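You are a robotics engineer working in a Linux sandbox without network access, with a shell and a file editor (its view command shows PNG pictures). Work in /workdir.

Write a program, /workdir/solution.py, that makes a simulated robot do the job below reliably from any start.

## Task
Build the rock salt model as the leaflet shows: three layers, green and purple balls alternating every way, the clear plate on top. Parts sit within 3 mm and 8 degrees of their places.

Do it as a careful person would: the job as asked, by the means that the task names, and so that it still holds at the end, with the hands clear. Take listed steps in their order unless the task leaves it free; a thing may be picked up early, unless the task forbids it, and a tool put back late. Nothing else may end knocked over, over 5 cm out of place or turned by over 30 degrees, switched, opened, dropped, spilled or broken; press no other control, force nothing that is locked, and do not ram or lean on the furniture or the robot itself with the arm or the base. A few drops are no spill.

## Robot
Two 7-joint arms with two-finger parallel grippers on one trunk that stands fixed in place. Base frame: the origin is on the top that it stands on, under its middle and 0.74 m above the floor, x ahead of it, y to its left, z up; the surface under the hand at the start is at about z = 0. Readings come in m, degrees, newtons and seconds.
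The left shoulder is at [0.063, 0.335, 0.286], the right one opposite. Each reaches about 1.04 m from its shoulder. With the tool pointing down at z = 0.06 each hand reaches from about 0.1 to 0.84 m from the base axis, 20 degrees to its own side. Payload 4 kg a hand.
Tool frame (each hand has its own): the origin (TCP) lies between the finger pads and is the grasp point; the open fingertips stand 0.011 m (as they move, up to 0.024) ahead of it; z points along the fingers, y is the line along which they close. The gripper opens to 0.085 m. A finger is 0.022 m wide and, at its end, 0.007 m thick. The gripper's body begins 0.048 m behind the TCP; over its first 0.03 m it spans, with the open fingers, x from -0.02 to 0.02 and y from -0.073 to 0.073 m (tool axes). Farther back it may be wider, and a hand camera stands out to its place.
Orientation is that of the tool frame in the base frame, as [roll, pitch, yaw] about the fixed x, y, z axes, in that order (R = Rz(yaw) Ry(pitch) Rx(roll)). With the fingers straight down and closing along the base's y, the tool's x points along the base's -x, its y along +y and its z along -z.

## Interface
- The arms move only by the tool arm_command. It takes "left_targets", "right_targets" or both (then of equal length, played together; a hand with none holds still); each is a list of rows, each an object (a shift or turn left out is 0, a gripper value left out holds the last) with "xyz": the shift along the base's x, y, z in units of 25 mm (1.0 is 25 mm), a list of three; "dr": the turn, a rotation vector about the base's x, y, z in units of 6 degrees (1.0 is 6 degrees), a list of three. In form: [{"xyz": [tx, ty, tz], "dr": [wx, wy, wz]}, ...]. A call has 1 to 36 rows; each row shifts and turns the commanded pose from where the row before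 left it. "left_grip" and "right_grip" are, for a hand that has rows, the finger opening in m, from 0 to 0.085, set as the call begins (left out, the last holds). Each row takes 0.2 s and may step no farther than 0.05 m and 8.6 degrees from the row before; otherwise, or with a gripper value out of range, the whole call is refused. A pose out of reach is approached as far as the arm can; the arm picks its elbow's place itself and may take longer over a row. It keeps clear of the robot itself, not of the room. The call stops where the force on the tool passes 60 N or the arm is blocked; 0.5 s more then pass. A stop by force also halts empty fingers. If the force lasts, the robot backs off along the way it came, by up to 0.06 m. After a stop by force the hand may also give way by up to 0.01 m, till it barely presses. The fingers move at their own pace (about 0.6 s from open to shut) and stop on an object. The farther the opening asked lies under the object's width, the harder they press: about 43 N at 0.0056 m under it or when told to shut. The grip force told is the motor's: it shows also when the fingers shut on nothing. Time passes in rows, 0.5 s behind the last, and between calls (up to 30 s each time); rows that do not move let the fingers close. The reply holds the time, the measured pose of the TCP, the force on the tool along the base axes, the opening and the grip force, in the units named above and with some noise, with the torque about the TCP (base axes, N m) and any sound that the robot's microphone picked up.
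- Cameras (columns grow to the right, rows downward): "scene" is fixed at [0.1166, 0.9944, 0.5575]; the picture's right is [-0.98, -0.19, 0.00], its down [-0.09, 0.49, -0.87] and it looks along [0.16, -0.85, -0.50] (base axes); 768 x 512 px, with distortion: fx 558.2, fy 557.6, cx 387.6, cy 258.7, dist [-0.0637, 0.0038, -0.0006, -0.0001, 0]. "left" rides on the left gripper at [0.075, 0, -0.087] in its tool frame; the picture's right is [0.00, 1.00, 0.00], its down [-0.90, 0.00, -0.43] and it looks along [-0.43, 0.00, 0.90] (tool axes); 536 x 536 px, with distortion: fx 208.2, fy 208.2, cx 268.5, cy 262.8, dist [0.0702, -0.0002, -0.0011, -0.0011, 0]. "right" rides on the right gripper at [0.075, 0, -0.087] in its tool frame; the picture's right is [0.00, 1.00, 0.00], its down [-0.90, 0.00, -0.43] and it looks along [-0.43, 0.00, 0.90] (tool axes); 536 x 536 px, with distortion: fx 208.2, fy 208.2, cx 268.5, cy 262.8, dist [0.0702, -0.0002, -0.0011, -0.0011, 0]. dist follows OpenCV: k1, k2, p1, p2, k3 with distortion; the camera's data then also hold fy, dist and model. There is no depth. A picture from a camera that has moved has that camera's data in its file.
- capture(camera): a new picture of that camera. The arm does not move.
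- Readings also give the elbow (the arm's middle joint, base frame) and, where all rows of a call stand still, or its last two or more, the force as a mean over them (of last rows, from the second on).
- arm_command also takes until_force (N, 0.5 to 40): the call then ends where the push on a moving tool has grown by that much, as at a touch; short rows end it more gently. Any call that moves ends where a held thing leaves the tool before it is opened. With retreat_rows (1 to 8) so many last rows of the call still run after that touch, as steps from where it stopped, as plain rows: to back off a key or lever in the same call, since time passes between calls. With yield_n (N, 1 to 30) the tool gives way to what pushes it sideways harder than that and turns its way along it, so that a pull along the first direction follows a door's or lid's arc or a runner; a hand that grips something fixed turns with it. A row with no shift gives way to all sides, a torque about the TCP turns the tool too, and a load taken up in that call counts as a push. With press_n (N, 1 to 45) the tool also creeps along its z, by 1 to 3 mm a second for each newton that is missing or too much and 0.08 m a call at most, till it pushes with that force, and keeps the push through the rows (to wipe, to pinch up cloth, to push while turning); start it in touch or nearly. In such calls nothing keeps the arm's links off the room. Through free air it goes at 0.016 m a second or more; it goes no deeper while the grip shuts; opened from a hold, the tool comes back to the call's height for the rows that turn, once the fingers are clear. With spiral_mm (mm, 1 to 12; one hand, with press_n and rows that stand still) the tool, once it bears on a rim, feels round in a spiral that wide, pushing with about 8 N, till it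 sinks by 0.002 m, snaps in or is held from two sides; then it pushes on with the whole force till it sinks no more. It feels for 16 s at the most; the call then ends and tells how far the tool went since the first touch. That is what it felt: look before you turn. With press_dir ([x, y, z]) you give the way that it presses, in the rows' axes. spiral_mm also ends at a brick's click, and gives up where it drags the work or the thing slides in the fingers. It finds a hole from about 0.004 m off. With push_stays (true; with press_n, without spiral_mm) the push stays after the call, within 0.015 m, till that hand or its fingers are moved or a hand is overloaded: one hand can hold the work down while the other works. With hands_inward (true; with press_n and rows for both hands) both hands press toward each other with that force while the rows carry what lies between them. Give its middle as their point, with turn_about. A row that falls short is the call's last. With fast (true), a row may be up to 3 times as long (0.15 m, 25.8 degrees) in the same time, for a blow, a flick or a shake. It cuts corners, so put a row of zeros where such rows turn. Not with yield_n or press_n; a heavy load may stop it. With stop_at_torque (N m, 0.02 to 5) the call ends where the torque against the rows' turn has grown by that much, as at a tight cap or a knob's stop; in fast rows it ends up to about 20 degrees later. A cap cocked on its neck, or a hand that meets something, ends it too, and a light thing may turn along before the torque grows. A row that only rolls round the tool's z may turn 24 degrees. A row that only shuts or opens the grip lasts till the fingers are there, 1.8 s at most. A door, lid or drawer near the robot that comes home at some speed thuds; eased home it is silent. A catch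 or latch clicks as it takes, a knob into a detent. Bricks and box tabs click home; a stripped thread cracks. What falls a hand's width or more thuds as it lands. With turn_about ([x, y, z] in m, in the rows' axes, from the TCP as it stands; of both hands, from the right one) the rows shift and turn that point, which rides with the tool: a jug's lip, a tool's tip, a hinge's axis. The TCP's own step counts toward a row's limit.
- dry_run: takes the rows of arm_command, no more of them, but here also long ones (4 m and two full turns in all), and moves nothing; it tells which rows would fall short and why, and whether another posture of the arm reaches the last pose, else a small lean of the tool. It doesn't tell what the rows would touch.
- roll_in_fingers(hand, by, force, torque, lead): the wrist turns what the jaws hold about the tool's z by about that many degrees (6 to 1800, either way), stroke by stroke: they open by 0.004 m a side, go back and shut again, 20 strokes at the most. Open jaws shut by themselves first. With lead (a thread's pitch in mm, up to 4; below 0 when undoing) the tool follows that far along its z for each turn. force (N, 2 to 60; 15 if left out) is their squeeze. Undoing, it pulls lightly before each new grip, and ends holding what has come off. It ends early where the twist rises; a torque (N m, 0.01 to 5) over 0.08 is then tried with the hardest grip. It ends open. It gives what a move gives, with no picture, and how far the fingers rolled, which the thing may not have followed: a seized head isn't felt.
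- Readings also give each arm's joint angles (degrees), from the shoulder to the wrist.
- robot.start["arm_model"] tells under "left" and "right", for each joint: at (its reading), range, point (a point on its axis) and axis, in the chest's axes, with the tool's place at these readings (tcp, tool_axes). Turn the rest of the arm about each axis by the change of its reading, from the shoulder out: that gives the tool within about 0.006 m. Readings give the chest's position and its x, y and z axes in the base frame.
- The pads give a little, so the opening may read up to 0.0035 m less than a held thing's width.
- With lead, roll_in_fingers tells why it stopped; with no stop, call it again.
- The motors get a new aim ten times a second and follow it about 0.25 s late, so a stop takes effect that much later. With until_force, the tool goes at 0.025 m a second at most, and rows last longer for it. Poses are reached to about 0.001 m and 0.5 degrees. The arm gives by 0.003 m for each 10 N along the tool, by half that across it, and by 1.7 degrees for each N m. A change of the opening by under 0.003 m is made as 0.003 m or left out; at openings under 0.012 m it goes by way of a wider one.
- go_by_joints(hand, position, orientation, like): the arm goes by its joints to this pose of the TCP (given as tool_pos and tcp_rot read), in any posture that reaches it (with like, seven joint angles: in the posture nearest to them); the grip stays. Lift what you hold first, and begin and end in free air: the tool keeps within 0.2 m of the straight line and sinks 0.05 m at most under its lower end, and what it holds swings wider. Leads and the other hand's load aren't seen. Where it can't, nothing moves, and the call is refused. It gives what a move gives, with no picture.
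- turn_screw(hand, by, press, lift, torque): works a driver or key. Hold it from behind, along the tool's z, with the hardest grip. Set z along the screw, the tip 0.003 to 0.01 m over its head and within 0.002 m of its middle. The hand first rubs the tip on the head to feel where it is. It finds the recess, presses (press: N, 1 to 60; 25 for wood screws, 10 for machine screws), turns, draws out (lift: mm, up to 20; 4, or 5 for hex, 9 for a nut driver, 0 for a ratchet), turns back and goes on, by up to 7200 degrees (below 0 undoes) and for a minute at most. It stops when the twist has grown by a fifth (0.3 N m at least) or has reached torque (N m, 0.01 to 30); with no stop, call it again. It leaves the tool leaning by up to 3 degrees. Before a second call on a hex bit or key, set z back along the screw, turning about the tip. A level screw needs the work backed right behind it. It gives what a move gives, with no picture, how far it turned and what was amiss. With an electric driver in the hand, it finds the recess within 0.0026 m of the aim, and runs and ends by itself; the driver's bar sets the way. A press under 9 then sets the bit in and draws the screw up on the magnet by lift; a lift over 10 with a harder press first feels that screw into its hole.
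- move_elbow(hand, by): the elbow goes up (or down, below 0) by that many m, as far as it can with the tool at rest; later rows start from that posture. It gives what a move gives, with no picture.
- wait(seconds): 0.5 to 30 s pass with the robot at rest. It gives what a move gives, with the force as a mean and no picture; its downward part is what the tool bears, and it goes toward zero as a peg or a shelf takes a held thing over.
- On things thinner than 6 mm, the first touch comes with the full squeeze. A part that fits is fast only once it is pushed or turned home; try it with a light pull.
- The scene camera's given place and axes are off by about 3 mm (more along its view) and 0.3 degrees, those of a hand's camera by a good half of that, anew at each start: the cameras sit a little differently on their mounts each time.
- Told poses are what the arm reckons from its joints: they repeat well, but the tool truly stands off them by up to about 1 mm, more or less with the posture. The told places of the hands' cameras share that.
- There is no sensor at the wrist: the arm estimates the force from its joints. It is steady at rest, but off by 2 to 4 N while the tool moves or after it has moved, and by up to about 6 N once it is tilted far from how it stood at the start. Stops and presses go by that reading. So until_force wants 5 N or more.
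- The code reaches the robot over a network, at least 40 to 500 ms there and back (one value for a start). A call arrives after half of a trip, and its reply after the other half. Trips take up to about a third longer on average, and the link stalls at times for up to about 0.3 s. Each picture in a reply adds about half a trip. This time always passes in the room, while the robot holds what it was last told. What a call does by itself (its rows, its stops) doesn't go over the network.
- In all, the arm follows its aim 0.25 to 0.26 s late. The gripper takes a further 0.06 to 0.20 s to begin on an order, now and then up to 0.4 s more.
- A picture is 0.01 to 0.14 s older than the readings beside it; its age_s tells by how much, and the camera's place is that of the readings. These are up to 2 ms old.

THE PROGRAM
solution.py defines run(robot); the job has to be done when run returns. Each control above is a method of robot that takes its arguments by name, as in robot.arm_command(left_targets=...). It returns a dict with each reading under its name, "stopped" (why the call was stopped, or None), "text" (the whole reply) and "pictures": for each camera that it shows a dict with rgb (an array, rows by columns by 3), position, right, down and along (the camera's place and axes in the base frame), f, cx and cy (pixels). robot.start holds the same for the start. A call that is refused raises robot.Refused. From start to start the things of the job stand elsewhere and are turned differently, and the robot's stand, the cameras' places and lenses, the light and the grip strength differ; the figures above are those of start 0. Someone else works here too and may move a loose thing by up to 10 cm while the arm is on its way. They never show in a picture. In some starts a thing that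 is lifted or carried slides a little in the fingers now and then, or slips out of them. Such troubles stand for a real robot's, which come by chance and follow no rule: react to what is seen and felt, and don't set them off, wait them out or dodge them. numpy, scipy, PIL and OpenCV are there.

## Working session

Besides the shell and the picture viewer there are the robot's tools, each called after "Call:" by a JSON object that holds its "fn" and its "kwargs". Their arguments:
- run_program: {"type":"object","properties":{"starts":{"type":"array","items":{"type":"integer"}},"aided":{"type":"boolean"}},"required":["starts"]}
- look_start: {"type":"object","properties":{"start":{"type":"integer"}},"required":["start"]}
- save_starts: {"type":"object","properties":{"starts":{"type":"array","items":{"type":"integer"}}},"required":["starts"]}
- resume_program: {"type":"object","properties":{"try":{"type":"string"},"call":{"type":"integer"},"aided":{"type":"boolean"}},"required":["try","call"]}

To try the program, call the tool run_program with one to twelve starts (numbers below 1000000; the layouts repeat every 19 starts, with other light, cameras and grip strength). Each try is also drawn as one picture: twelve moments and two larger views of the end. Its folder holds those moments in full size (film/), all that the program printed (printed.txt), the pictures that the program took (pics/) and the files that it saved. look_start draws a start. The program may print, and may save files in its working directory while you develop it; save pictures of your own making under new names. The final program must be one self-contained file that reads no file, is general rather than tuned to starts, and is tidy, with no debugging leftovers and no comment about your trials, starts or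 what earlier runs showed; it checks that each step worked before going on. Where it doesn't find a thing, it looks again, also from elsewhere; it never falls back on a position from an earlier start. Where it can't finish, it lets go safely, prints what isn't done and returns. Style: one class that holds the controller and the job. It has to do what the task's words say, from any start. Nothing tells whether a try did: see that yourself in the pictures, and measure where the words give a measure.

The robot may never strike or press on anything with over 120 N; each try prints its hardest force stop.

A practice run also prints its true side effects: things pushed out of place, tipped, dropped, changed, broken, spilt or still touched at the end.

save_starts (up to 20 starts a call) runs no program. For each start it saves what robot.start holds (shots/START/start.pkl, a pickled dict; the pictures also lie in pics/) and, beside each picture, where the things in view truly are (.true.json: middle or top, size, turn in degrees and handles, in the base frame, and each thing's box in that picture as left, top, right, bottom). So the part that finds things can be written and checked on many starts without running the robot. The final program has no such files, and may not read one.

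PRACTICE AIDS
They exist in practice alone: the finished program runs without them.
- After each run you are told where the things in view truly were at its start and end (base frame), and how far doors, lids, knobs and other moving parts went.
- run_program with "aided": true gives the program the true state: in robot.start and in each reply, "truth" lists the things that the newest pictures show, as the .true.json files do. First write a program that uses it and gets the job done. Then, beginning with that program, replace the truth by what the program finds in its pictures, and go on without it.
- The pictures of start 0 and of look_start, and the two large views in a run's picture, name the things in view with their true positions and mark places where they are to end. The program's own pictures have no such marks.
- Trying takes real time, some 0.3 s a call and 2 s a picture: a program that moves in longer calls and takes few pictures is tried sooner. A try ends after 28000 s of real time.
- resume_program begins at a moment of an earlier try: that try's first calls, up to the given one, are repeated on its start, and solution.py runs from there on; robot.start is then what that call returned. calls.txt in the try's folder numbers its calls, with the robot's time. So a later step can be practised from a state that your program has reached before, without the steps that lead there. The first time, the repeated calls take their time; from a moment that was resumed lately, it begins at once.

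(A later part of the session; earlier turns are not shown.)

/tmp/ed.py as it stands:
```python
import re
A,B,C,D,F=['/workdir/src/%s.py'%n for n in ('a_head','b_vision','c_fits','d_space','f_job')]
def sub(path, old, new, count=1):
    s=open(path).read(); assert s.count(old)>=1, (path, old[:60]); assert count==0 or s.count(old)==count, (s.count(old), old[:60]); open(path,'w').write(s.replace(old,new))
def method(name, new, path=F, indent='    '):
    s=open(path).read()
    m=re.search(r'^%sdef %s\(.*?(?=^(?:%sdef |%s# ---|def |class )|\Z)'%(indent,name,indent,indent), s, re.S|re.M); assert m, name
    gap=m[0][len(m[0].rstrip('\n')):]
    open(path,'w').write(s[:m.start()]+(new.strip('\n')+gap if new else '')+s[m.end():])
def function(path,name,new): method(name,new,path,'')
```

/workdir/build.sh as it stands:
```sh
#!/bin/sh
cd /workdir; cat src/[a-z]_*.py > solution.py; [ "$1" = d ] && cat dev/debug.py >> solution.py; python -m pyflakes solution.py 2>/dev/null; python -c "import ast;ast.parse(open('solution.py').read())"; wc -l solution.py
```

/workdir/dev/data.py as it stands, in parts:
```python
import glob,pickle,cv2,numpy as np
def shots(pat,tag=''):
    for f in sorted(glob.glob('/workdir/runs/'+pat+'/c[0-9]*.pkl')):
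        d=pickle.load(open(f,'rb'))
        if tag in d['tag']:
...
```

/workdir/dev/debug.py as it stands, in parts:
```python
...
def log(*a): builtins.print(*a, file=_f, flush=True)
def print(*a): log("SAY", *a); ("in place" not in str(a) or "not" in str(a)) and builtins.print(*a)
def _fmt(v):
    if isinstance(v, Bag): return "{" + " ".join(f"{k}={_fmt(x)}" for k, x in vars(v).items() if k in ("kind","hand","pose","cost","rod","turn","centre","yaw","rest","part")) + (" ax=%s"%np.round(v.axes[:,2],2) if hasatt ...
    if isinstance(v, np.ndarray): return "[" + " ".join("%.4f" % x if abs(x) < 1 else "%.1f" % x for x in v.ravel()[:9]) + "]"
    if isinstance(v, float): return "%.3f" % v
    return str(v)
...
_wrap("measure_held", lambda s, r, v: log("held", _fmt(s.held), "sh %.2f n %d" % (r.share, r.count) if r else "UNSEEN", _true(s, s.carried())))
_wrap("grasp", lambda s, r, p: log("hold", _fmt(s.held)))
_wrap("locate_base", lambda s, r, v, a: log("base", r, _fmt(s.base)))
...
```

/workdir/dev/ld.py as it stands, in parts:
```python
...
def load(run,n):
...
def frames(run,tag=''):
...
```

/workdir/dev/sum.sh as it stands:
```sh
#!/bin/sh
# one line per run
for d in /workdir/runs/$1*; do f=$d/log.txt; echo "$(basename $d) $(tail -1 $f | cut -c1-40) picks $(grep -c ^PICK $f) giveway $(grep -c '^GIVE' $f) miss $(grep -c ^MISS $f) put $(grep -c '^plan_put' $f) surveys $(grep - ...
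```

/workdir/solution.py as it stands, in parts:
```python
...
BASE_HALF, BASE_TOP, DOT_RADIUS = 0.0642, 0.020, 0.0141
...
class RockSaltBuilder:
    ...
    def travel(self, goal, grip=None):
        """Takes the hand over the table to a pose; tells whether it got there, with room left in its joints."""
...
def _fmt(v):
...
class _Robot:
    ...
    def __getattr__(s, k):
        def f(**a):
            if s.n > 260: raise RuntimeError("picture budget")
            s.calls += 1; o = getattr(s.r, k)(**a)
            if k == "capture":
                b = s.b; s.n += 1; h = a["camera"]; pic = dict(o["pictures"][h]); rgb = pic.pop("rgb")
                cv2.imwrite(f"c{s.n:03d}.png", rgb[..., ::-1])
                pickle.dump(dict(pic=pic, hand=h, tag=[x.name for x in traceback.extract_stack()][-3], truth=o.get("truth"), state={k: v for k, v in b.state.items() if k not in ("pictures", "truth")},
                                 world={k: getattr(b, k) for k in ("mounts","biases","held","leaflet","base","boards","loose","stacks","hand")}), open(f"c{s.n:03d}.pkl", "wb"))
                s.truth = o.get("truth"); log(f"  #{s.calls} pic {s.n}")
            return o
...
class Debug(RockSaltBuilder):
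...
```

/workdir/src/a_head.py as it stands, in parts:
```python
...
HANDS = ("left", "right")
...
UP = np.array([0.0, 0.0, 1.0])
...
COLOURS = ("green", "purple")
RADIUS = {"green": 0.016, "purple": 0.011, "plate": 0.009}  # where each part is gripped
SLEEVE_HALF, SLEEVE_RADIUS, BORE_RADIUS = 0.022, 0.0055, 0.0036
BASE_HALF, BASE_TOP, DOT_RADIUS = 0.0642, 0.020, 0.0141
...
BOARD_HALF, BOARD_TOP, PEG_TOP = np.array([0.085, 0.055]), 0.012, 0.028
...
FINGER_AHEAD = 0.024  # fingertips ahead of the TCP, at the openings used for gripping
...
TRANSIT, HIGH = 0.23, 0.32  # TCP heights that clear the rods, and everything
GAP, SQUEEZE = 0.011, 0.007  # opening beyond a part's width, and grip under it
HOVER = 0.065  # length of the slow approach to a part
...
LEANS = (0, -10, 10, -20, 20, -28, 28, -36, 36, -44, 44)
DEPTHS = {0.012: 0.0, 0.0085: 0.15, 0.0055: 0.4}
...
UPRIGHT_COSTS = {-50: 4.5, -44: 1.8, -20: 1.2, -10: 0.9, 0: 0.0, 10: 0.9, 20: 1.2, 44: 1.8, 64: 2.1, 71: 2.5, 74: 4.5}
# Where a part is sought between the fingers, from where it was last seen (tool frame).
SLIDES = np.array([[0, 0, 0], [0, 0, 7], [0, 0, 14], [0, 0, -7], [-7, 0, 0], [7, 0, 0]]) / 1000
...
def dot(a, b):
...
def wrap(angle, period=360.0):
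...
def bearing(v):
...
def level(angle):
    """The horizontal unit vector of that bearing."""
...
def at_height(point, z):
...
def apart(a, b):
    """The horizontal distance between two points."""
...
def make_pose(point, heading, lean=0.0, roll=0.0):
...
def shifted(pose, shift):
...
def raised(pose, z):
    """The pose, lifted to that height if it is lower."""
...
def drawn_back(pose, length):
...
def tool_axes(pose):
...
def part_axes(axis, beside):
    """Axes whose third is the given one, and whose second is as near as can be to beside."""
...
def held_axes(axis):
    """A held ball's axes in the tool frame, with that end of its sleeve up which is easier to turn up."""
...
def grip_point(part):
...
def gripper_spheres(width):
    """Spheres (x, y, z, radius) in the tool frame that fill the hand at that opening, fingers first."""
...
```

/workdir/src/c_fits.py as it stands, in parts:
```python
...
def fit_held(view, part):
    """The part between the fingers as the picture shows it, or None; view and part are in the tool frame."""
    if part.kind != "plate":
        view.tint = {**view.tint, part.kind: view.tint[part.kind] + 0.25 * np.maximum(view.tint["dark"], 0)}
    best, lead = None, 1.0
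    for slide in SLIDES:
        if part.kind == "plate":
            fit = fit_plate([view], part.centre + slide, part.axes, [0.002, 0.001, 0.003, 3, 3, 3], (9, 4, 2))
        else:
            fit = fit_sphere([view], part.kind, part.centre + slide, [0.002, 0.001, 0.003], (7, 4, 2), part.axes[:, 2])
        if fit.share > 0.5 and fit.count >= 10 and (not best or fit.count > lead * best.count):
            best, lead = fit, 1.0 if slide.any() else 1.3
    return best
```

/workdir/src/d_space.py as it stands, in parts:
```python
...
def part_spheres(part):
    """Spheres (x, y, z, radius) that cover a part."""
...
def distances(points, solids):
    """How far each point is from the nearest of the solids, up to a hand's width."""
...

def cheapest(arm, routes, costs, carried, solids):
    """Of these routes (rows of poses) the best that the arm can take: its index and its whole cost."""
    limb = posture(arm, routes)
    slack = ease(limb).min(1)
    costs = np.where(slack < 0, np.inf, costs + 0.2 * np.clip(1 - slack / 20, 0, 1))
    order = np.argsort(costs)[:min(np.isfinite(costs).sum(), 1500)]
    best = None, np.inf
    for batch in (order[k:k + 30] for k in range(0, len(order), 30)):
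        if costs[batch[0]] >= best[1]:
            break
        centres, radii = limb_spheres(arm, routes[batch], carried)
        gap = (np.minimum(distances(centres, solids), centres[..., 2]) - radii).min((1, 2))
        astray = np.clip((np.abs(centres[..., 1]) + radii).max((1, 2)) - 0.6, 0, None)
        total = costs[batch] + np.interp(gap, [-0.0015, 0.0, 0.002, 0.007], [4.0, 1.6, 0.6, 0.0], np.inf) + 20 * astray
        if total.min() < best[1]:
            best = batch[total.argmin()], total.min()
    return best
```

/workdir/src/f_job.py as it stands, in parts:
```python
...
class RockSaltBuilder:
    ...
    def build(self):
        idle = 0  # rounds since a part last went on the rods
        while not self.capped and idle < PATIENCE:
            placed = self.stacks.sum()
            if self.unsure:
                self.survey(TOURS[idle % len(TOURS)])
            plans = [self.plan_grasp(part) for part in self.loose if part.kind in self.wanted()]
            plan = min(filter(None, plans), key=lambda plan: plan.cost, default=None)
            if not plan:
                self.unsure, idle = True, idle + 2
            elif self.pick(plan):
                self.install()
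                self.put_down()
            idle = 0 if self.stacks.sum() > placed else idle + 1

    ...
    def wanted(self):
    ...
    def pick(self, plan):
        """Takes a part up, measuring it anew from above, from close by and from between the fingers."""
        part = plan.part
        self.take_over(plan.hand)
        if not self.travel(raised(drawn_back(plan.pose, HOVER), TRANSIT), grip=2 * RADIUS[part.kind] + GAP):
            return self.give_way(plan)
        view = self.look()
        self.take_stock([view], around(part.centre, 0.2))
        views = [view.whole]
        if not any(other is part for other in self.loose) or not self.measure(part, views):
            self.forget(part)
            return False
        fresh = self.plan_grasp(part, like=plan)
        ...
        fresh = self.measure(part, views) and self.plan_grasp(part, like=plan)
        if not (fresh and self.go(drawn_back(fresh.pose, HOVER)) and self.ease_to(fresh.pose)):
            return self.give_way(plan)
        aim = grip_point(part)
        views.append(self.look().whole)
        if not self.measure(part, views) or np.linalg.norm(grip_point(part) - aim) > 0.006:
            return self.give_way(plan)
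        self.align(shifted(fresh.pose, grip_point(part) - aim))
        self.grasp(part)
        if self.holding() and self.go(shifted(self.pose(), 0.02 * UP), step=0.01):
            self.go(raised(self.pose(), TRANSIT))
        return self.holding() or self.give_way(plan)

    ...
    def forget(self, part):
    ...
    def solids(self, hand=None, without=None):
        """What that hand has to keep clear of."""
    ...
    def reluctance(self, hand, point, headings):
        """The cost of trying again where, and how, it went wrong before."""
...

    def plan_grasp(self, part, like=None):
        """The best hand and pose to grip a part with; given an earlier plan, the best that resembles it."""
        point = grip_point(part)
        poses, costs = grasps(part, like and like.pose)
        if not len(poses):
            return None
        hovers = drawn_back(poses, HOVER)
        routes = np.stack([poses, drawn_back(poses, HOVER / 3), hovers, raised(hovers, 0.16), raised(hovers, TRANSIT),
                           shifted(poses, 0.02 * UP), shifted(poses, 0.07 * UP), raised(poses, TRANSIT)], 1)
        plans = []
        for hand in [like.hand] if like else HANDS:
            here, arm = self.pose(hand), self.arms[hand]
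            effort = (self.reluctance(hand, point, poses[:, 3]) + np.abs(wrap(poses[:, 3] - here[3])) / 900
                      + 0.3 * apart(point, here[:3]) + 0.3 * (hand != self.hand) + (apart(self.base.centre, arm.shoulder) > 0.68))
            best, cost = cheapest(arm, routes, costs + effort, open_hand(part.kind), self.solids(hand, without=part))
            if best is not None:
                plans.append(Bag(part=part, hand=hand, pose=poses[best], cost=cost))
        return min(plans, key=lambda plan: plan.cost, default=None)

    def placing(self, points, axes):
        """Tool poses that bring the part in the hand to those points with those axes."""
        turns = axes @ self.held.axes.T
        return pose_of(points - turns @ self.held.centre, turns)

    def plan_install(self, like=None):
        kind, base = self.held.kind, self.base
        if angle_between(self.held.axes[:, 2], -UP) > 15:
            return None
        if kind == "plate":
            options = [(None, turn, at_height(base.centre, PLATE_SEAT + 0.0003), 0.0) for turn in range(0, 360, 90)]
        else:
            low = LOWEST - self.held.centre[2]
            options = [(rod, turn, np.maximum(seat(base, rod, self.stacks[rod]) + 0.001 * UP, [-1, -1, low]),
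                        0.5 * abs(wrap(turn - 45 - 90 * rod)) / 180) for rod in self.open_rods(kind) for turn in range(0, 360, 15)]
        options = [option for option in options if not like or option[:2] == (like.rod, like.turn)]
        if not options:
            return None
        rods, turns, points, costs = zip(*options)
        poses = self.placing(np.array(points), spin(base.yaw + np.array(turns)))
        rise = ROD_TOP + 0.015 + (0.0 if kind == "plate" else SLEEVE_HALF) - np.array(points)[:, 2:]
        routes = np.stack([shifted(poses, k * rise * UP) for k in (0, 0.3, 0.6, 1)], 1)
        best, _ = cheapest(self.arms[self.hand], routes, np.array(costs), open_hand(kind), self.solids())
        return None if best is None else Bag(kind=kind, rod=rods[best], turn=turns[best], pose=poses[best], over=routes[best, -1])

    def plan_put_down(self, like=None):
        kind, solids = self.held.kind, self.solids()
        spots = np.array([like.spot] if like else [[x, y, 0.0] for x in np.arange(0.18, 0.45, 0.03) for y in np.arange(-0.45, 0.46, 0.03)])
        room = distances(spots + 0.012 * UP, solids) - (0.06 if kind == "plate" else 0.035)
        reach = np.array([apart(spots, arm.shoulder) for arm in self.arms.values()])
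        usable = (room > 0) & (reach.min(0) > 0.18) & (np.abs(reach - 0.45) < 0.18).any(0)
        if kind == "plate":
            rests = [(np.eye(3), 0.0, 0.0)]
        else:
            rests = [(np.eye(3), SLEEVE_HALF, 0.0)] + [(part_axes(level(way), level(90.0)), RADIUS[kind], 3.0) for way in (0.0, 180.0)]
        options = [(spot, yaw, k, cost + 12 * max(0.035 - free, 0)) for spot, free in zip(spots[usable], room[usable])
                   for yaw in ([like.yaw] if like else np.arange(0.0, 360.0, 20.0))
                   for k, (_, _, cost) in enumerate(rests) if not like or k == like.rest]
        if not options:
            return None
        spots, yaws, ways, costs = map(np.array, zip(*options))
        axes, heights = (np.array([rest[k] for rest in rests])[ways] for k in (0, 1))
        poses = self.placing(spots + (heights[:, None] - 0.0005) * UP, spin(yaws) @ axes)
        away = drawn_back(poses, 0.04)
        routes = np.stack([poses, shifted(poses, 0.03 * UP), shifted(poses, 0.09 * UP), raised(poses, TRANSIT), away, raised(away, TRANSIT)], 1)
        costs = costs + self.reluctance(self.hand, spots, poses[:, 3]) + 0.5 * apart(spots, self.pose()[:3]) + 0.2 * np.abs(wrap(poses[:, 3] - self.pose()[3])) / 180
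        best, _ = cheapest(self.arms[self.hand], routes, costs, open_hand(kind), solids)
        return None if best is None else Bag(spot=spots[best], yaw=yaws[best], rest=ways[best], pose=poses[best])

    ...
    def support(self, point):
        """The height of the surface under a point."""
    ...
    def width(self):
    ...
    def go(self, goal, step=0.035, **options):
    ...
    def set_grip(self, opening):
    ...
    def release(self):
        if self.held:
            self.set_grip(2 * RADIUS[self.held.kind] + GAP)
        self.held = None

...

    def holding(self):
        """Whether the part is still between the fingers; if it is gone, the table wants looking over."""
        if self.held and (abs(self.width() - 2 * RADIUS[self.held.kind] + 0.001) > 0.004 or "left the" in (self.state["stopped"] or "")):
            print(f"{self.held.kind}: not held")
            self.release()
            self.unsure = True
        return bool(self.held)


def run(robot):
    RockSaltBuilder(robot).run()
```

```bash
cd /workdir && cp -r src /tmp/src_012 && cat > /tmp/e1.py <<'E'
exec(open('/tmp/ed.py').read())
sub(C,"[0.002, 0.001, 0.003, 3, 3, 3]","[0.002, 0.0005, 0.002, 0.3, 1, 3]")
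sub(A,"""# Where a part is sought""","""# A ball that lies hard by something is gripped roughly, from any side, and first moved into the open.
ROUGH_SPAN, ROUGH_COST, ROUGH_SHIFTS = 2 * SLEEVE_HALF + 0.001, 5.0, (0.0, -0.004, 0.004)
# Where a part is sought""")
function(D,'open_hand','''
def resting_height(kind, axis):
    """How high a ball's centre is over what it rests on."""
    return max(RADIUS[kind], SLEEVE_HALF * abs(axis[2]) + SLEEVE_RADIUS * np.linalg.norm(axis[:2]))
''')
function(D,'grasps','''
def grasps(part, rough, like=None):
    """Tool poses that grip a part, and their costs; given a pose, only those that resemble it."""
    axis = part.axes[:, 2]
    standing = axis[2] > 0.8
    headings = np.arange(0.0, 360.0, 15.0) if standing or rough else bearing(axis) + np.array([0.0, 180.0])
    if like is not None:
        headings = headings[np.abs(wrap(headings - like[3])) < (1 if standing or rough else 25)]
    leans = LEANS if like is None else [like[4]]
    poses, costs = [], []
    for heading, lean, depth, shift in product(headings, leans, DEPTHS, ROUGH_SHIFTS if rough else [0.0]):
        tilt = np.degrees(np.arctan2(dot(axis, level(heading)), axis[2]))
        upright = wrap(lean + tilt - 12, 180) + 12
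        cost = ROUGH_COST + 50 * abs(shift) if rough else np.interp(upright, *zip(*UPRIGHT_COSTS.items()))
        poses.append(make_pose(grip_point(part) + shift * level(heading), heading, lean))
        poses[-1] = drawn_back(poses[-1], FINGER_AHEAD - depth)
        costs.append(cost + DEPTHS[depth] + (0 if standing else 0.02 * abs(lean)))
    return np.array(poses), np.array(costs)
''')
method('plan_grasp','''
    def plan_grasp(self, part, like=None):
        """The best hand and pose to grip a part with; given an earlier plan, the best that resembles it."""
        if like:
            return self.plan_grip(part, like.hand, like.rough, like.pose)
        plan = best_plan(self.plan_grip(part, hand, False) for hand in HANDS)
        if part.kind == "plate" or plan and plan.cost < ROUGH_COST:
            return plan
        return best_plan([plan, *(self.plan_grip(part, hand, True) for hand in HANDS)])

    def plan_grip(self, part, hand, rough, like=None):
        poses, costs = grasps(part, rough, like)
        if not len(poses):
            return None
        hovers = drawn_back(poses, HOVER)
        routes = np.stack([poses, drawn_back(poses, HOVER / 3), hovers, raised(hovers, 0.16), raised(hovers, TRANSIT),
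                           shifted(poses, 0.02 * UP), shifted(poses, 0.07 * UP), raised(poses, TRANSIT)], 1)
        point, here, arm = grip_point(part), self.pose(hand), self.arms[hand]
        costs += self.reluctance(hand, point, poses[:, 3]) + np.abs(wrap(poses[:, 3] - here[3])) / 900
        costs += 0.3 * apart(point, here[:3]) + 0.3 * (hand != self.hand) + (apart(self.base.centre, arm.shoulder) > 0.68)
        span = ROUGH_SPAN if rough else 2 * RADIUS[part.kind]
        best, cost = cheapest(arm, routes, costs, gripper_spheres(span + GAP), self.solids(hand, without=part))
        return None if best is None else Bag(part=part, hand=hand, rough=rough, span=span, pose=poses[best], cost=cost)
''')
sub(D,'''def cheapest(''','''def best_plan(plans):
    return min(filter(None, plans), key=lambda plan: plan.cost, default=None)


def cheapest(''')
sub(F,'''            plans = [self.plan_grasp(part) for part in self.loose if part.kind in self.wanted()]
            plan = min(filter(None, plans), key=lambda plan: plan.cost, default=None)
''','''            plan = best_plan(self.plan_grasp(part) for part in self.loose if part.kind in self.wanted())
''')
sub(F,"grip=2 * RADIUS[part.kind] + GAP)","grip=plan.span + GAP)")
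sub(F,"        self.grasp(part)\n","        self.grasp(part, plan.span)\n")
sub(F,"np.array(costs), open_hand(kind), self.solids())","np.array(costs), self.open_hand(), self.solids())")
sub(F,"costs, open_hand(kind), solids)","costs, self.open_hand(), solids)")
sub(F,"self.set_grip(2 * RADIUS[self.held.kind] + GAP)","self.set_grip(self.held.span + GAP)")
sub(F,'''            rests = [(np.eye(3), SLEEVE_HALF, 0.0)] + [(part_axes(level(way), level(90.0)), RADIUS[kind], 3.0) for way in (0.0, 180.0)]
''','''            as_taken = self.held.taken @ self.held.axes
            rests = [(np.eye(3), SLEEVE_HALF, 0.0), (as_taken, resting_height(kind, as_taken[:, 2]), 3.0)]
''')
method('grasp','''
    def grasp(self, part, span):
        """Shuts the fingers on a part, which is at most that wide between them and then rides with the tool."""
        self.set_grip(2 * RADIUS[part.kind] - SQUEEZE)
        self.forget(part)
        pose = self.pose()
        axes = tool_axes(pose)
        self.held = Bag(kind=part.kind, span=span, taken=axes, centre=(part.centre - pose[:3]) @ axes * [1, 0, 1],
                        axes=axes.T @ part.axes if part.kind == "plate" else held_axes(part.axes[:, 2] @ axes))

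    def open_hand(self):
        """The hand's spheres as it lets the held part go."""
        return gripper_spheres(self.held.span + GAP)
''')
method('holding','''
    def holding(self):
        """Whether the part is still between the fingers; if it is gone, the table wants looking over."""
        if not self.held:
            return False
        fits = 2 * RADIUS[self.held.kind] - 0.005 < self.width() < self.held.span + 0.003
        if not fits or "left the" in (self.state["stopped"] or ""):
            print(f"{self.held.kind}: not held")
            self.release()
            self.unsure = True
        return bool(self.held)
''')
sub('/workdir/dev/debug.py','lambda s, r, p: log("hold"','lambda s, r, p, w: log("hold", w, s.width()')
sub('/workdir/dev/debug.py','"yaw","rest","part")','"yaw","rest","part","rough")')
E
python /tmp/e1.py && cat > dev/mc.py <<'E'
# how often a dropped ball can be gripped
exec(open('/workdir/dev/ld.py').read())
import sys,collections
from multiprocessing import Pool
def one(a):
    run,n,seed=a
    b,v=load(run,n); b.held=None; rng=np.random.default_rng(seed); out=[]
    sol=b.solids()
    for k in range(14):
        kind=COLOURS[k%2]
        for _ in range(1000):
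            slab=[b.base,b.base,*b.boards][rng.integers(2+len(b.boards))]
            p=slab.centre+[*rng.uniform(-0.13,0.13,2),0]
            t=np.radians(rng.choice([0,1,1])*(28 if kind=='green' else 14)); h=rng.uniform(0,360)
            axis=level(h)*np.cos(t)+UP*np.sin(t)
            def make(p): return Bag(kind=kind,centre=at_height(p,b.support(p)+RADIUS[kind]+0.0003),axes=part_axes(axis,level(h+90)))
            def gap(p):
                s=part_spheres(make(p)); sp=b.support(p)
                so=Bag(capsules=sol.capsules,slabs=[x for x in sol.slabs if x[2]>sp],leaflet=sol.leaflet)
                return (distances(s[:,:3],so)-s[:,3]).min()
            if gap(p)>0: break
        rolled=k%4<2
        if rolled:
            d=level(rng.uniform(0,360))*0.002; s0=b.support(p)
            for _ in range(25):
                if gap(p+d)<-0.0005 or b.support(p+d)>s0: break
                p=p+d; s0=b.support(p)
        part=make(p); b.loose.append(part); t0=time.time()
        narrow=best_plan(b.plan_grip(part,h,False) for h in HANDS); plan=b.plan_grasp(part); b.loose.pop()
        out.append((run,n,kind,b.support(p),gap(p),narrow and narrow.cost,plan and plan.cost,plan and plan.rough,time.time()-t0,part,apart(p,b.base.centre)))
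    return out
jobs=[]
for run in sorted(glob.glob('/workdir/runs/012*')):
    fr=list(frames(run.split('/')[-1],'confirm'))
    jobs+=[(*fr[2],1),(*fr[8],2)]
with Pool(4) as P: R=sum(P.map(one,jobs),[])
pickle.dump([r for r in R],open('/tmp/mc.pkl','wb'))
for sp in (0,BOARD_TOP,BASE_TOP):
  for touch in (0,1):
    S=[r for r in R if r[3]==sp and (r[4]<0.003)==touch]
    print('support',sp,'touch',touch,'n',len(S),'narrow none',sum(r[5] is None for r in S),'rough used',sum(bool(r[7]) for r in S),'none',sum(r[6] is None for r in S),'costly',sum((r[6] or 0)>7.3 for r in S),'tmax %.1f'%max([r[8] for r in S] or [0]))
E
nproc; time python dev/mc.py
```

```text
2
support 0 touch 0 n 195 narrow none 25 rough used 33 none 1 costly 0 tmax 3.9
support 0 touch 1 n 88 narrow none 46 rough used 56 none 2 costly 0 tmax 6.8
support 0.012 touch 0 n 27 narrow none 3 rough used 7 none 0 costly 0 tmax 3.2
support 0.012 touch 1 n 6 narrow none 0 rough used 0 none 0 costly 0 tmax 0.3
support 0.02 touch 0 n 10 narrow none 2 rough used 2 none 1 costly 1 tmax 7.2
support 0.02 touch 1 n 10 narrow none 4 rough used 5 none 0 costly 4 tmax 6.3
real	1m16.780s
user	2m26.902s
sys	0m0.243s
```

```bash
cd /workdir && cat > dev/spill.py <<'E'

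# ---- practice harness: lets some balls go in awkward places
_install = Debug.install
_rng = np.random.default_rng(int(_time.time()))
def _spill(s):
    k = s.stacks.sum(); s.spilt = getattr(s, "spilt", set())
    if k not in (1, 4, 6, 9) or k in s.spilt or abs(s.pose()[4]) > 15: return _install(s)
    for _ in range(300):
        if _rng.random() < 0.75:
            way = s.base.yaw + 90 * _rng.integers(4)
            spot = s.base.centre + level(way) * (BASE_HALF + _rng.uniform(-0.004, 0.03)) + level(way + 90) * _rng.uniform(-0.05, 0.05)
        else:
            way = _rng.uniform(0, 360); spot = s.boards[_rng.integers(2)].centre + level(way) * _rng.uniform(0.0, 0.1)
        pose = make_pose(at_height(spot, _rng.uniform(0.085, 0.13)), way + 180 * _rng.integers(2), _rng.choice([-30, -15, 15, 30]))
        route = np.array([[pose, shifted(pose, 0.04 * UP), shifted(pose, 0.08 * UP), raised(pose, TRANSIT)]])
        if cheapest(s.arms[s.hand], route, np.zeros(1), s.open_hand(), s.solids())[1] < 0.1: break
    else: return _install(s)
    s.spilt.add(k); log("SPILL", _fmt(pose))
    if s.travel(raised(pose, TRANSIT)): s.go(pose)
    s.release(); s.go(raised(pose, TRANSIT)); s.unsure = True
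Debug.install = _spill
E
./build.sh d && sed -i 's/s.n > 260/s.n > 330/' solution.py && cat dev/spill.py >> solution.py
```

```text
1605 solution.py
```

Call:
{"fn": "run_program", "kwargs": {"starts": [57,58,59,60,61,62], "aided": true}}

```text
start 57: the program ran to its end; ended at 1623 s after 817 calls; force stops 0; side effects: none; picture: runs/013_start57/film.png
truly, at the start (base frame, m): lattice base middle [0.382, 0.17, 0.083], turned -170.0 degrees; green chloride ball middle [0.187, -0.154, 0.022], turned 67.0 degrees; purple sodium ball middle [0.371, -0.046, 0.022], turned -86.0 degrees; green chloride ball middle [0.35, -0.24, 0.022], turned -17.0 degrees; purple sodium ball middle [0.385, -0.004, 0.022], turned 99.0 degrees; purple sodium ball middle [0.303, 0.032, 0.034], turned -64.0 degrees; green chloride ball middle [0.421, 0.05, 0.022], turned -144.0 degrees; purple sodium ball middle [0.208, 0.238, 0.022], turned -84.0 degrees; green chloride ball middle [0.184, 0.173, 0.022], turned 148.0 degrees; green chloride ball middle [0.28, 0.539, 0.022], turned 121.0 degrees; purple sodium ball middle [0.237, 0.134, 0.022], turned 110.0 degrees; green chloride ball middle [0.15, 0.497, 0.022], turned -93.0 degrees; purple sodium ball middle [0.328, 0.277, 0.022], turned 90.0 degrees; top plate middle [0.147, 0.005, 0.014], turned 165.0 degrees; peg board middle [0.295, -0.03, 0.014], turned -90.0 degrees; leaflet middle [0.622, 0.185, 0.133], turned -95.0 degrees
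truly, at the end (base frame, m): lattice base middle [0.385, 0.17, 0.083], turned -167.0 degrees; green chloride ball middle [0.368, 0.144, 0.042], turned -111.0 degrees; purple sodium ball middle [0.359, 0.186, 0.042], turned 179.0 degrees; green chloride ball middle [0.369, 0.143, 0.13], turned -17.0 degrees; purple sodium ball middle [0.412, 0.153, 0.042], turned -20.0 degrees; purple sodium ball middle [0.402, 0.197, 0.086], turned -11.0 degrees; green chloride ball middle [0.402, 0.197, 0.042], turned -17.0 degrees; purple sodium ball middle [0.369, 0.143, 0.086], turned -78.0 degrees; green chloride ball middle [0.359, 0.186, 0.086], turned -37.0 degrees; green chloride ball middle [0.402, 0.196, 0.13], turned -169.0 degrees; purple sodium ball middle [0.358, 0.187, 0.13], turned -169.0 degrees; green chloride ball middle [0.412, 0.153, 0.086], turned -139.0 degrees; purple sodium ball middle [0.412, 0.153, 0.13], turned -135.0 degrees; top plate middle [0.385, 0.17, 0.165], turned -167.0 degrees; collection rack middle [0.355, -0.755, 0.042], turned -90.0 degrees; peg board middle [0.241, 0.432, 0.014], turned -75.0 degrees
purple: not held
The model is built.

start 58: the program ran to its end; ended at 894 s after 384 calls; force stops 0; side effects: none; picture: runs/013_start58/film.png
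truly, at the start (base frame, m): lattice base middle [0.402, -0.076, 0.083], turned -100.0 degrees; green chloride ball middle [0.384, -0.233, 0.022], turned 25.0 degrees; purple sodium ball middle [0.27, -0.072, 0.022], turned 153.0 degrees; green chloride ball middle [0.453, -0.309, 0.022], turned -111.0 degrees; purple sodium ball middle [0.246, -0.173, 0.022], turned 138.0 degrees; purple sodium ball middle [0.326, -0.421, 0.011], turned 7.0 degrees; green chloride ball middle [0.416, -0.457, 0.022], turned 44.0 degrees; purple sodium ball middle [0.377, 0.105, 0.034], turned 51.0 degrees; green chloride ball middle [0.42, 0.038, 0.022], turned 145.0 degrees; green chloride ball middle [0.274, 0.056, 0.022], turned 89.0 degrees; purple sodium ball middle [0.276, -0.03, 0.022], turned 46.0 degrees; green chloride ball middle [0.444, 0.14, 0.022], turned -20.0 degrees; purple sodium ball middle [0.302, 0.263, 0.022], turned -103.0 degrees; top plate middle [0.135, -0.462, 0.014], turned 97.0 degrees; peg board middle [0.344, 0.132, 0.014], turned -91.0 degrees; peg board middle [0.32, -0.3, 0.014], turned -83.0 degrees
truly, at the end (base frame, m): lattice base middle [0.402, -0.076, 0.083], turned -100.0 degrees; green chloride ball middle [0.384, -0.233, 0.022], turned 25.0 degrees; purple sodium ball middle [0.461, 0.006, 0.011], turned -9.0 degrees; green chloride ball middle [0.43, -0.282, 0.016], turned -161.0 degrees; purple sodium ball middle [0.377, -0.093, 0.042], turned -78.0 degrees; purple sodium ball middle [0.326, -0.421, 0.011], turned 7.0 degrees; green chloride ball middle [0.376, -0.093, 0.086], turned 171.0 degrees; purple sodium ball middle [0.428, -0.058, 0.042], turned -49.0 degrees; green chloride ball middle [0.385, -0.05, 0.042], turned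 -46.0 degrees; green chloride ball middle [0.428, -0.057, 0.086], turned -70.0 degrees; purple sodium ball middle [0.266, 0.322, 0.011], turned -5.0 degrees; green chloride ball middle [0.421, -0.101, 0.042], turned -92.0 degrees; purple sodium ball middle [0.385, -0.05, 0.086], turned 74.0 degrees; top plate middle [0.135, -0.462, 0.014], turned 97.0 degrees; peg board middle [0.32, -0.3, 0.014], turned -83.0 degrees
green: not held
purple: not held
Not done: 5 balls and the top plate are not on the rods.

start 59: the program ran to its end; ended at 1204 s after 612 calls; force stops 0; side effects: none; picture: runs/013_start59/film.png
truly, at the start (base frame, m): lattice base middle [0.447, -0.004, 0.083], turned 101.0 degrees; green chloride ball middle [0.347, -0.159, 0.034], turned -9.0 degrees; purple sodium ball middle [0.223, 0.061, 0.022], turned -91.0 degrees; green chloride ball middle [0.23, -0.249, 0.022], turned 130.0 degrees; purple sodium ball middle [0.28, -0.187, 0.022], turned 38.0 degrees; purple sodium ball middle [0.233, -0.183, 0.022], turned -141.0 degrees; green chloride ball middle [0.433, -0.21, 0.022], turned 54.0 degrees; purple sodium ball middle [0.397, 0.319, 0.022], turned -36.0 degrees; green chloride ball middle [0.465, 0.171, 0.022], turned 61.0 degrees; green chloride ball middle [0.399, 0.118, 0.022], turned 68.0 degrees; purple sodium ball middle [0.34, -0.058, 0.022], turned -94.0 degrees; green chloride ball middle [0.261, 0.291, 0.034], turned -56.0 degrees; purple sodium ball middle [0.426, 0.245, 0.022], turned -68.0 degrees; top plate middle [0.4, -0.337, 0.014], turned 38.0 degrees; peg board middle [0.345, -0.18, 0.014], turned -90.0 degrees; peg board middle [0.302, 0.269, 0.014], turned -123.0 degrees
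truly, at the end (base frame, m): lattice base middle [0.447, -0.004, 0.083], turned 101.0 degrees; green chloride ball middle [0.465, 0.022, 0.086], turned 134.0 degrees; purple sodium ball middle [0.43, -0.03, 0.042], turned -98.0 degrees; green chloride ball middle [0.429, -0.029, 0.086], turned -122.0 degrees; purple sodium ball middle [0.429, -0.03, 0.13], turned -89.0 degrees; purple sodium ball middle [0.464, 0.021, 0.13], turned -50.0 degrees; green chloride ball middle [0.473, -0.021, 0.042], turned -15.0 degrees; purple sodium ball middle [0.473, -0.022, 0.086], turned -112.0 degrees; green chloride ball middle [0.473, -0.022, 0.13], turned 100.0 degrees; green chloride ball middle [0.422, 0.013, 0.042], turned -74.0 degrees; purple sodium ball middle [0.464, 0.021, 0.042], turned 54.0 degrees; green chloride ball middle [0.422, 0.013, 0.13], turned 153.0 degrees; purple sodium ball middle [0.421, 0.013, 0.086], turned 8.0 degrees; top plate middle [0.446, -0.003, 0.165], turned 11.0 degrees; peg board middle [0.302, 0.269, 0.014], turned -123.0 degrees
green: not held
The model is built.

start 60: the program ran to its end; ended at 1302 s after 661 calls; force stops 0; side effects: none; picture: runs/013_start60/film.png
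truly, at the start (base frame, m): lattice base middle [0.359, 0.066, 0.083], turned 173.0 degrees; green chloride ball middle [0.207, -0.075, 0.022], turned 110.0 degrees; purple sodium ball middle [0.221, -0.212, 0.022], turned -11.0 degrees; green chloride ball middle [0.196, -0.131, 0.022], turned 6.0 degrees; purple sodium ball middle [0.394, -0.152, 0.022], turned 60.0 degrees; purple sodium ball middle [0.182, -0.204, 0.022], turned -112.0 degrees; green chloride ball middle [0.333, -0.047, 0.015], turned 1.0 degrees; purple sodium ball middle [0.389, 0.395, 0.022], turned 57.0 degrees; green chloride ball middle [0.38, 0.207, 0.022], turned -90.0 degrees; green chloride ball middle [0.228, 0.103, 0.022], turned -29.0 degrees; purple sodium ball middle [0.288, 0.39, 0.022], turned 1.0 degrees; green chloride ball middle [0.169, 0.115, 0.022], turned -173.0 degrees; purple sodium ball middle [0.17, 0.049, 0.022], turned 95.0 degrees; top plate middle [0.304, -0.381, 0.014], turned 64.0 degrees; leaflet middle [0.576, 0.142, 0.133], turned -83.0 degrees; peg board middle [0.302, -0.163, 0.014], turned -89.0 degrees
truly, at the end (base frame, m): lattice base middle [0.359, 0.066, 0.083], turned 173.0 degrees; green chloride ball middle [0.334, 0.046, 0.13], turned 26.0 degrees; purple sodium ball middle [0.339, 0.09, 0.042], turned 137.0 degrees; green chloride ball middle [0.334, 0.046, 0.042], turned -97.0 degrees; purple sodium ball middle [0.378, 0.041, 0.042], turned -68.0 degrees; purple sodium ball middle [0.335, 0.047, 0.086], turned 55.0 degrees; green chloride ball middle [0.383, 0.086, 0.13], turned 36.0 degrees; purple sodium ball middle [0.383, 0.086, 0.086], turned -119.0 degrees; green chloride ball middle [0.378, 0.042, 0.086], turned 97.0 degrees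; green chloride ball middle [0.384, 0.085, 0.042], turned 80.0 degrees; purple sodium ball middle [0.34, 0.09, 0.13], turned 84.0 degrees; green chloride ball middle [0.34, 0.09, 0.086], turned -17.0 degrees; purple sodium ball middle [0.378, 0.042, 0.13], turned -93.0 degrees; top plate middle [0.358, 0.065, 0.165], turned 173.0 degrees; collection rack middle [0.355, -0.855, 0.042], turned -90.0 degrees; peg board middle [0.295, 0.29, 0.014], turned -90.0 degrees
The model is built.

start 61: the program ran to its end; ended at 1439 s after 679 calls; force stops 0; side effects: none; picture: runs/013_start61/film.png
truly, at the start (base frame, m): lattice base middle [0.387, 0.131, 0.083], turned 93.0 degrees; green chloride ball middle [0.384, -0.24, 0.022], turned 163.0 degrees; purple sodium ball middle [0.311, -0.066, 0.034], turned -54.0 degrees; green chloride ball middle [0.242, -0.106, 0.022], turned 61.0 degrees; purple sodium ball middle [0.355, -0.049, 0.034], turned -88.0 degrees; purple sodium ball middle [0.454, -0.115, 0.022], turned 144.0 degrees; green chloride ball middle [0.302, -0.242, 0.022], turned 105.0 degrees; purple sodium ball middle [0.293, 0.434, 0.034], turned 20.0 degrees; green chloride ball middle [0.226, 0.268, 0.022], turned 146.0 degrees; green chloride ball middle [0.244, 0.168, 0.022], turned 15.0 degrees; purple sodium ball middle [0.252, 0.217, 0.022], turned -112.0 degrees; green chloride ball middle [0.445, 0.374, 0.022], turned -150.0 degrees; purple sodium ball middle [0.456, 0.314, 0.022], turned -70.0 degrees; top plate middle [0.134, 0.018, 0.014], turned 20.0 degrees; leaflet middle [0.626, 0.169, 0.133], turned -98.0 degrees; peg board middle [0.36, -0.053, 0.014], turned -74.0 degrees
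truly, at the end (base frame, m): lattice base middle [0.387, 0.131, 0.083], turned 93.0 degrees; green chloride ball middle [0.409, 0.111, 0.13], turned -174.0 degrees; purple sodium ball middle [0.407, 0.155, 0.042], turned 154.0 degrees; green chloride ball middle [0.41, 0.11, 0.042], turned -30.0 degrees; purple sodium ball middle [0.367, 0.109, 0.042], turned 81.0 degrees; purple sodium ball middle [0.469, 0.129, 0.016], turned 49.0 degrees; green chloride ball middle [0.367, 0.108, 0.086], turned 18.0 degrees; purple sodium ball middle [0.366, 0.108, 0.13], turned 158.0 degrees; green chloride ball middle [0.363, 0.152, 0.13], turned -47.0 degrees; green chloride ball middle [0.364, 0.152, 0.042], turned -146.0 degrees; purple sodium ball middle [0.364, 0.152, 0.086], turned -113.0 degrees; green chloride ball middle [0.408, 0.154, 0.086], turned 157.0 degrees; purple sodium ball middle [0.41, 0.111, 0.086], turned 148.0 degrees; top plate middle [0.134, 0.018, 0.014], turned 20.0 degrees; peg board middle [0.33, 0.357, 0.014], turned -87.0 degrees; collection rack middle [0.405, -0.805, 0.042], turned -90.0 degrees
green: not held
Not done: 1 balls and the top plate are not on the rods.

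start 62: the program ran to its end; ended at 1447 s after 673 calls; force stops 0; side effects: none; picture: runs/013_start62/film.png
truly, at the start (base frame, m): lattice base middle [0.339, 0.141, 0.083], turned -87.0 degrees; green chloride ball middle [0.137, 0.134, 0.022], turned -22.0 degrees; purple sodium ball middle [0.361, -0.06, 0.022], turned 26.0 degrees; green chloride ball middle [0.229, -0.037, 0.034], turned -42.0 degrees; purple sodium ball middle [0.275, -0.255, 0.022], turned 164.0 degrees; purple sodium ball middle [0.353, 0.014, 0.022], turned 25.0 degrees; green chloride ball middle [0.204, 0.074, 0.022], turned -167.0 degrees; purple sodium ball middle [0.345, 0.36, 0.022], turned -161.0 degrees; green chloride ball middle [0.137, 0.474, 0.022], turned 79.0 degrees; green chloride ball middle [0.154, 0.363, 0.022], turned -118.0 degrees; purple sodium ball middle [0.136, 0.212, 0.022], turned -14.0 degrees; green chloride ball middle [0.321, 0.259, 0.022], turned -119.0 degrees; purple sodium ball middle [0.214, 0.225, 0.022], turned 54.0 degrees; top plate middle [0.137, -0.187, 0.014], turned 73.0 degrees; leaflet middle [0.563, 0.108, 0.133], turned -83.0 degrees; peg board middle [0.245, -0.03, 0.014], turned -90.0 degrees
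truly, at the end (base frame, m): lattice base middle [0.339, 0.141, 0.083], turned -87.0 degrees; green chloride ball middle [0.318, 0.118, 0.086], turned -170.0 degrees; purple sodium ball middle [0.319, 0.118, 0.042], turned -170.0 degrees; green chloride ball middle [0.362, 0.12, 0.13], turned -38.0 degrees; purple sodium ball middle [0.362, 0.12, 0.086], turned 65.0 degrees; purple sodium ball middle [0.318, 0.118, 0.13], turned 33.0 degrees; green chloride ball middle [0.362, 0.12, 0.042], turned 45.0 degrees; purple sodium ball middle [0.316, 0.162, 0.086], turned -29.0 degrees; green chloride ball middle [0.315, 0.162, 0.13], turned -87.0 degrees; green chloride ball middle [0.359, 0.164, 0.086], turned -48.0 degrees; purple sodium ball middle [0.36, 0.165, 0.13], turned 64.0 degrees; green chloride ball middle [0.316, 0.162, 0.042], turned 61.0 degrees; purple sodium ball middle [0.36, 0.164, 0.042], turned 158.0 degrees; top plate middle [0.338, 0.142, 0.165], turned 93.0 degrees; collection rack middle [0.305, -0.755, 0.042], turned -90.0 degrees; peg board middle [0.245, 0.39, 0.014], turned -90.0 degrees
The model is built.
```

```bash
cd /workdir; dev/sum.sh 013; for s in 57 58 61; do echo == $s; grep -n '^SPILL\|^PICK\|^GIVE\|^MISS\|^SAY\|^hold\|^INSPECT\|^RECOUNT\|^plan_put_down None\|^SURVEY' runs/013_start$s/log.txt | grep -A40 -m1 SPILL | cut -c1-205 | grep -v 'in place$\|hold 0.0[23]2 ' | head -0; done; grep -h '^PICK.*rough=True' runs/013*/log.txt | wc -l; for s in 58 61; do echo == $s; grep -n '^SPILL\|^PICK\|^GIVE\|^MISS\|^SAY\|^hold\|^INSPECT\|^RECOUNT\|^plan_put\|^SURVEY' runs/013_start$s/log.txt | tail -32 | cut -c1-200; done
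```

```text
013_start57 END calls 817 pics 233 cpu 158 picks 37 giveway 0 miss 0 put 32 surveys 8 unseen 1 nobase 19 lost 1 minshow 0.55
013_start58 END calls 384 pics 126 cpu 85 picks 24 giveway 1 miss 0 put 2 surveys 5 unseen 0 nobase 11 lost 2 minshow 0.46
013_start59 END calls 612 pics 181 cpu 114 picks 26 giveway 0 miss 0 put 12 surveys 6 unseen 0 nobase 13 lost 1 minshow 0.57
013_start60 END calls 661 pics 189 cpu 136 picks 33 giveway 6 miss 0 put 14 surveys 5 unseen 0 nobase 9 lost 0 minshow 0.45
013_start61 END calls 679 pics 195 cpu 171 picks 39 giveway 16 miss 0 put 6 surveys 6 unseen 0 nobase 2 lost 1 minshow 0.52
013_start62 END calls 673 pics 186 cpu 121 picks 34 giveway 4 miss 1 put 14 surveys 5 unseen 0 nobase 15 lost 0 minshow 0.51
== 57
== 58
== 61
22
== 58
364:SAY green: in place
365:PICK {part={kind=purple centre=[0.2762 -0.0309 0.0220] ax=[0. 0. 1.]} hand=right rough=False pose=[0.2762 -0.0309 0.0340 30.0 0.0000 0.0000] cost=0.204} [2 1 1 2]
379:hold 0.022 0.0208 {kind=purple centre=[-0.0003 0.0000 0.0118] ax=[ 0.  0. -1.]}
382:SPILL [0.3301 -0.0210 0.0889 350.2 30.0 0.0000]
418:INSPECT [2 1 1 2] False
419:SURVEY {centre=[0.5100 -0.0860 0.0000] yaw=4.000} {centre=[0.4027 -0.0763 0.0000] yaw=80.080} {centre=[0.5904 0.1197 0.0000] yaw=36.000} {centre=[0.3467 0.1315 0.0000] yaw=88.786} {centre=[0.3218 
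428:PICK {part={kind=green centre=[0.4161 -0.4579 0.0220] ax=[0. 0. 1.]} hand=right rough=False pose=[0.4161 -0.4579 0.0340 270.0 0.0000 0.0000] cost=0.251} [2 1 1 2]
441:hold 0.032 0.0304 {kind=green centre=[0.0002 0.0000 0.0122] ax=[ 0.  0. -1.]}
459:SAY green: in place
460:PICK {part={kind=purple centre=[0.3277 -0.4220 0.0110] ax=[ 0.43 -0.89  0.15]} hand=right rough=False pose=[0.3304 -0.4277 0.0284 -64.4 -20.0 0.0000] cost=3.603} [2 2 1 2]
465:PICK {part={kind=purple centre=[0.3019 -0.0217 0.0110] ax=[-0.88  0.47  0.09]} hand=right rough=False pose=[0.2963 -0.0187 0.0284 151.6 -20.0 0.0000] cost=3.830} [2 2 1 2]
470:PICK {part={kind=purple centre=[0.4623 0.0059 0.0110] ax=[0.15 0.98 0.15]} hand=right rough=False pose=[0.4632 0.0121 0.0284 81.3 -20.0 0.0000] cost=3.689} [2 2 1 2]
475:PICK {part={kind=purple centre=[0.3025 -0.0220 0.0110] ax=[ 0.84 -0.55  0.05]} hand=right rough=False pose=[0.2952 -0.0172 0.0273 146.9 -28.0 0.0000] cost=3.916} [2 2 1 2]
489:hold 0.022 0.0208 {kind=purple centre=[0.0002 0.0000 0.0179] ax=[ 0.9  -0.02 -0.44]}
493:plan_put_down {yaw=120.000 rest=0 pose=[0.3682 0.3460 0.0291 120.0 64.2 0.9566]}
498:plan_put_down {yaw=120.000 rest=0 pose=[0.3682 0.3467 0.0308 120.0 61.6 1.4]}
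506:PICK {part={kind=purple centre=[0.3602 0.3603 0.0221] ax=[ 0. -0.  1.]} hand=right rough=False pose=[0.3592 0.3564 0.0333 75.0 20.0 0.0000] cost=1.285} [2 2 1 2]
520:hold 0.022 0.0216 {kind=purple centre=[-0.0004 0.0000 0.0126] ax=[ 0.34  0.   -0.94]}
523:SAY purple: not held
527:GIVE WAY
557:INSPECT [2 2 1 2] False
558:SURVEY {centre=[0.5100 -0.0860 0.0000] yaw=4.000} {centre=[0.4025 -0.0765 0.0000] yaw=80.294} {centre=[0.5904 0.1197 0.0000] yaw=36.000} {centre=[0.3468 0.1310 0.0000] yaw=88.648} {centre=[0.3218 
566:PICK {part={kind=purple centre=[0.3273 -0.4219 0.0110] ax=[ 0.43 -0.89  0.15]} hand=right rough=False pose=[0.3300 -0.4276 0.0284 -64.4 -20.0 0.0000] cost=3.510} [2 2 1 2]
571:PICK {part={kind=purple centre=[0.4624 0.0057 0.0110] ax=[0.17 0.98 0.12]} hand=right rough=False pose=[0.4635 0.0119 0.0284 80.4 -20.0 0.0000] cost=3.890} [2 2 1 2]
576:PICK {part={kind=purple centre=[0.3265 -0.4210 0.0110] ax=[-0.09  1.    0.03]} hand=right rough=False pose=[0.3259 -0.4147 0.0284 95.3 -20.0 0.0000] cost=4.012} [2 2 1 2]
581:PICK {part={kind=purple centre=[0.3265 -0.4218 0.0110] ax=[ 0.09 -0.99  0.05]} hand=right rough=False pose=[0.3271 -0.4281 0.0284 -84.5 -20.0 0.0000] cost=3.962} [2 2 1 2]
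586:PICK {part={kind=purple centre=[0.3264 -0.4216 0.0110] ax=[-0.09  0.99  0.06]} hand=right rough=False pose=[0.3258 -0.4153 0.0284 95.1 -20.0 0.0000] cost=3.970} [2 2 1 2]
591:PICK {part={kind=purple centre=[0.3266 -0.4218 0.0110] ax=[ 0.13 -0.99  0.05]} hand=right rough=False pose=[0.3274 -0.4281 0.0284 -82.6 -20.0 0.0000] cost=3.950} [2 2 1 2]
596:PICK {part={kind=purple centre=[0.3265 -0.4214 0.0110] ax=[ 0.12 -0.99 -0.05]} hand=right rough=False pose=[0.3258 -0.4151 0.0284 96.9 -20.0 0.0000] cost=3.993} [2 2 1 2]
601:PICK {part={kind=purple centre=[0.3265 -0.4216 0.0110] ax=[ 0.1  -0.99  0.06]} hand=right rough=False pose=[0.3272 -0.4279 0.0284 -84.1 -20.0 0.0000] cost=3.944} [2 2 1 2]
606:PICK {part={kind=purple centre=[0.3263 -0.4212 0.0110] ax=[-0.1   0.99  0.05]} hand=right rough=False pose=[0.3256 -0.4149 0.0284 96.0 -20.0 0.0000] cost=3.995} [2 2 1 2]
612:SAY Not done: 5 balls and the top plate are not on the rods.
== 61
805:PICK {part={kind=purple centre=[0.4502 0.4501 0.0212] ax=[0. 0. 1.]} hand=left rough=False pose=[0.4502 0.4501 0.0332 30.0 0.0000 0.0000] cost=0.441} [3 2 3 2]
822:hold 0.022 0.0212 {kind=purple centre=[0.0001 -0.0000 0.0123] ax=[ 0.    0.01 -1.  ]}
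840:SAY purple: in place
841:PICK {part={kind=purple centre=[0.4664 0.1280 0.0110] ax=[-0.74 -0.17  0.66]} hand=left rough=True pose=[0.4704 0.1280 0.0265 0.0000 0.0000 0.0000] cost=5.977} [3 3 3 2]
854:GIVE WAY
855:PICK {part={kind=purple centre=[0.4674 0.1288 0.0110] ax=[-0.76 -0.16  0.64]} hand=left rough=True pose=[0.4714 0.1288 0.0265 0.0000 0.0000 0.0000] cost=6.343} [3 3 3 2]
868:GIVE WAY
869:PICK {part={kind=purple centre=[0.4671 0.1286 0.0110] ax=[-0.76 -0.16  0.64]} hand=right rough=True pose=[0.4711 0.1286 0.0265 0.0000 0.0000 0.0000] cost=6.950} [3 3 3 2]
883:GIVE WAY
884:PICK {part={kind=purple centre=[0.4670 0.1284 0.0110] ax=[-0.74 -0.15  0.66]} hand=right rough=True pose=[0.4710 0.1284 0.0265 0.0000 0.0000 0.0000] cost=7.026} [3 3 3 2]
897:GIVE WAY
898:PICK {part={kind=purple centre=[0.4669 0.1285 0.0110] ax=[-0.74 -0.16  0.65]} hand=left rough=True pose=[0.4709 0.1285 0.0265 0.0000 0.0000 0.0000] cost=7.657} [3 3 3 2]
912:GIVE WAY
913:PICK {part={kind=purple centre=[0.4672 0.1287 0.0110] ax=[-0.75 -0.16  0.64]} hand=left rough=True pose=[0.4712 0.1287 0.0265 0.0000 0.0000 0.0000] cost=7.805} [3 3 3 2]
926:GIVE WAY
927:PICK {part={kind=purple centre=[0.4671 0.1288 0.0110] ax=[-0.75 -0.15  0.65]} hand=right rough=True pose=[0.4711 0.1288 0.0265 0.0000 0.0000 0.0000] cost=8.418} [3 3 3 2]
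941:GIVE WAY
942:PICK {part={kind=purple centre=[0.4668 0.1285 0.0110] ax=[-0.74 -0.16  0.65]} hand=right rough=True pose=[0.4708 0.1285 0.0265 0.0000 0.0000 0.0000] cost=8.551} [3 3 3 2]
955:GIVE WAY
956:PICK {part={kind=purple centre=[0.4670 0.1284 0.0110] ax=[-0.74 -0.15  0.66]} hand=left rough=True pose=[0.4710 0.1284 0.0265 0.0000 0.0000 0.0000] cost=9.150} [3 3 3 2]
970:GIVE WAY
971:PICK {part={kind=purple centre=[0.4673 0.1288 0.0110] ax=[-0.75 -0.15  0.64]} hand=left rough=True pose=[0.4713 0.1288 0.0265 0.0000 0.0000 0.0000] cost=9.294} [3 3 3 2]
984:GIVE WAY
985:PICK {part={kind=purple centre=[0.4671 0.1289 0.0110] ax=[-0.75 -0.16  0.64]} hand=right rough=True pose=[0.4711 0.1289 0.0265 0.0000 0.0000 0.0000] cost=9.910} [3 3 3 2]
999:GIVE WAY
1000:PICK {part={kind=purple centre=[0.4669 0.1286 0.0110] ax=[-0.75 -0.15  0.64]} hand=right rough=True pose=[0.4709 0.1286 0.0265 0.0000 0.0000 0.0000] cost=10.013} [3 3 3 2]
1013:GIVE WAY
1014:PICK {part={kind=purple centre=[0.4670 0.1285 0.0110] ax=[-0.75 -0.15  0.64]} hand=left rough=True pose=[0.4710 0.1285 0.0265 0.0000 0.0000 0.0000] cost=10.613} [3 3 3 2]
1028:GIVE WAY
1029:PICK {part={kind=purple centre=[0.4674 0.1287 0.0110] ax=[-0.75 -0.15  0.65]} hand=left rough=True pose=[0.4714 0.1287 0.0265 0.0000 0.0000 0.0000] cost=10.794} [3 3 3 2]
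1042:GIVE WAY
1044:SAY Not done: 1 balls and the top plate are not on the rods.
```

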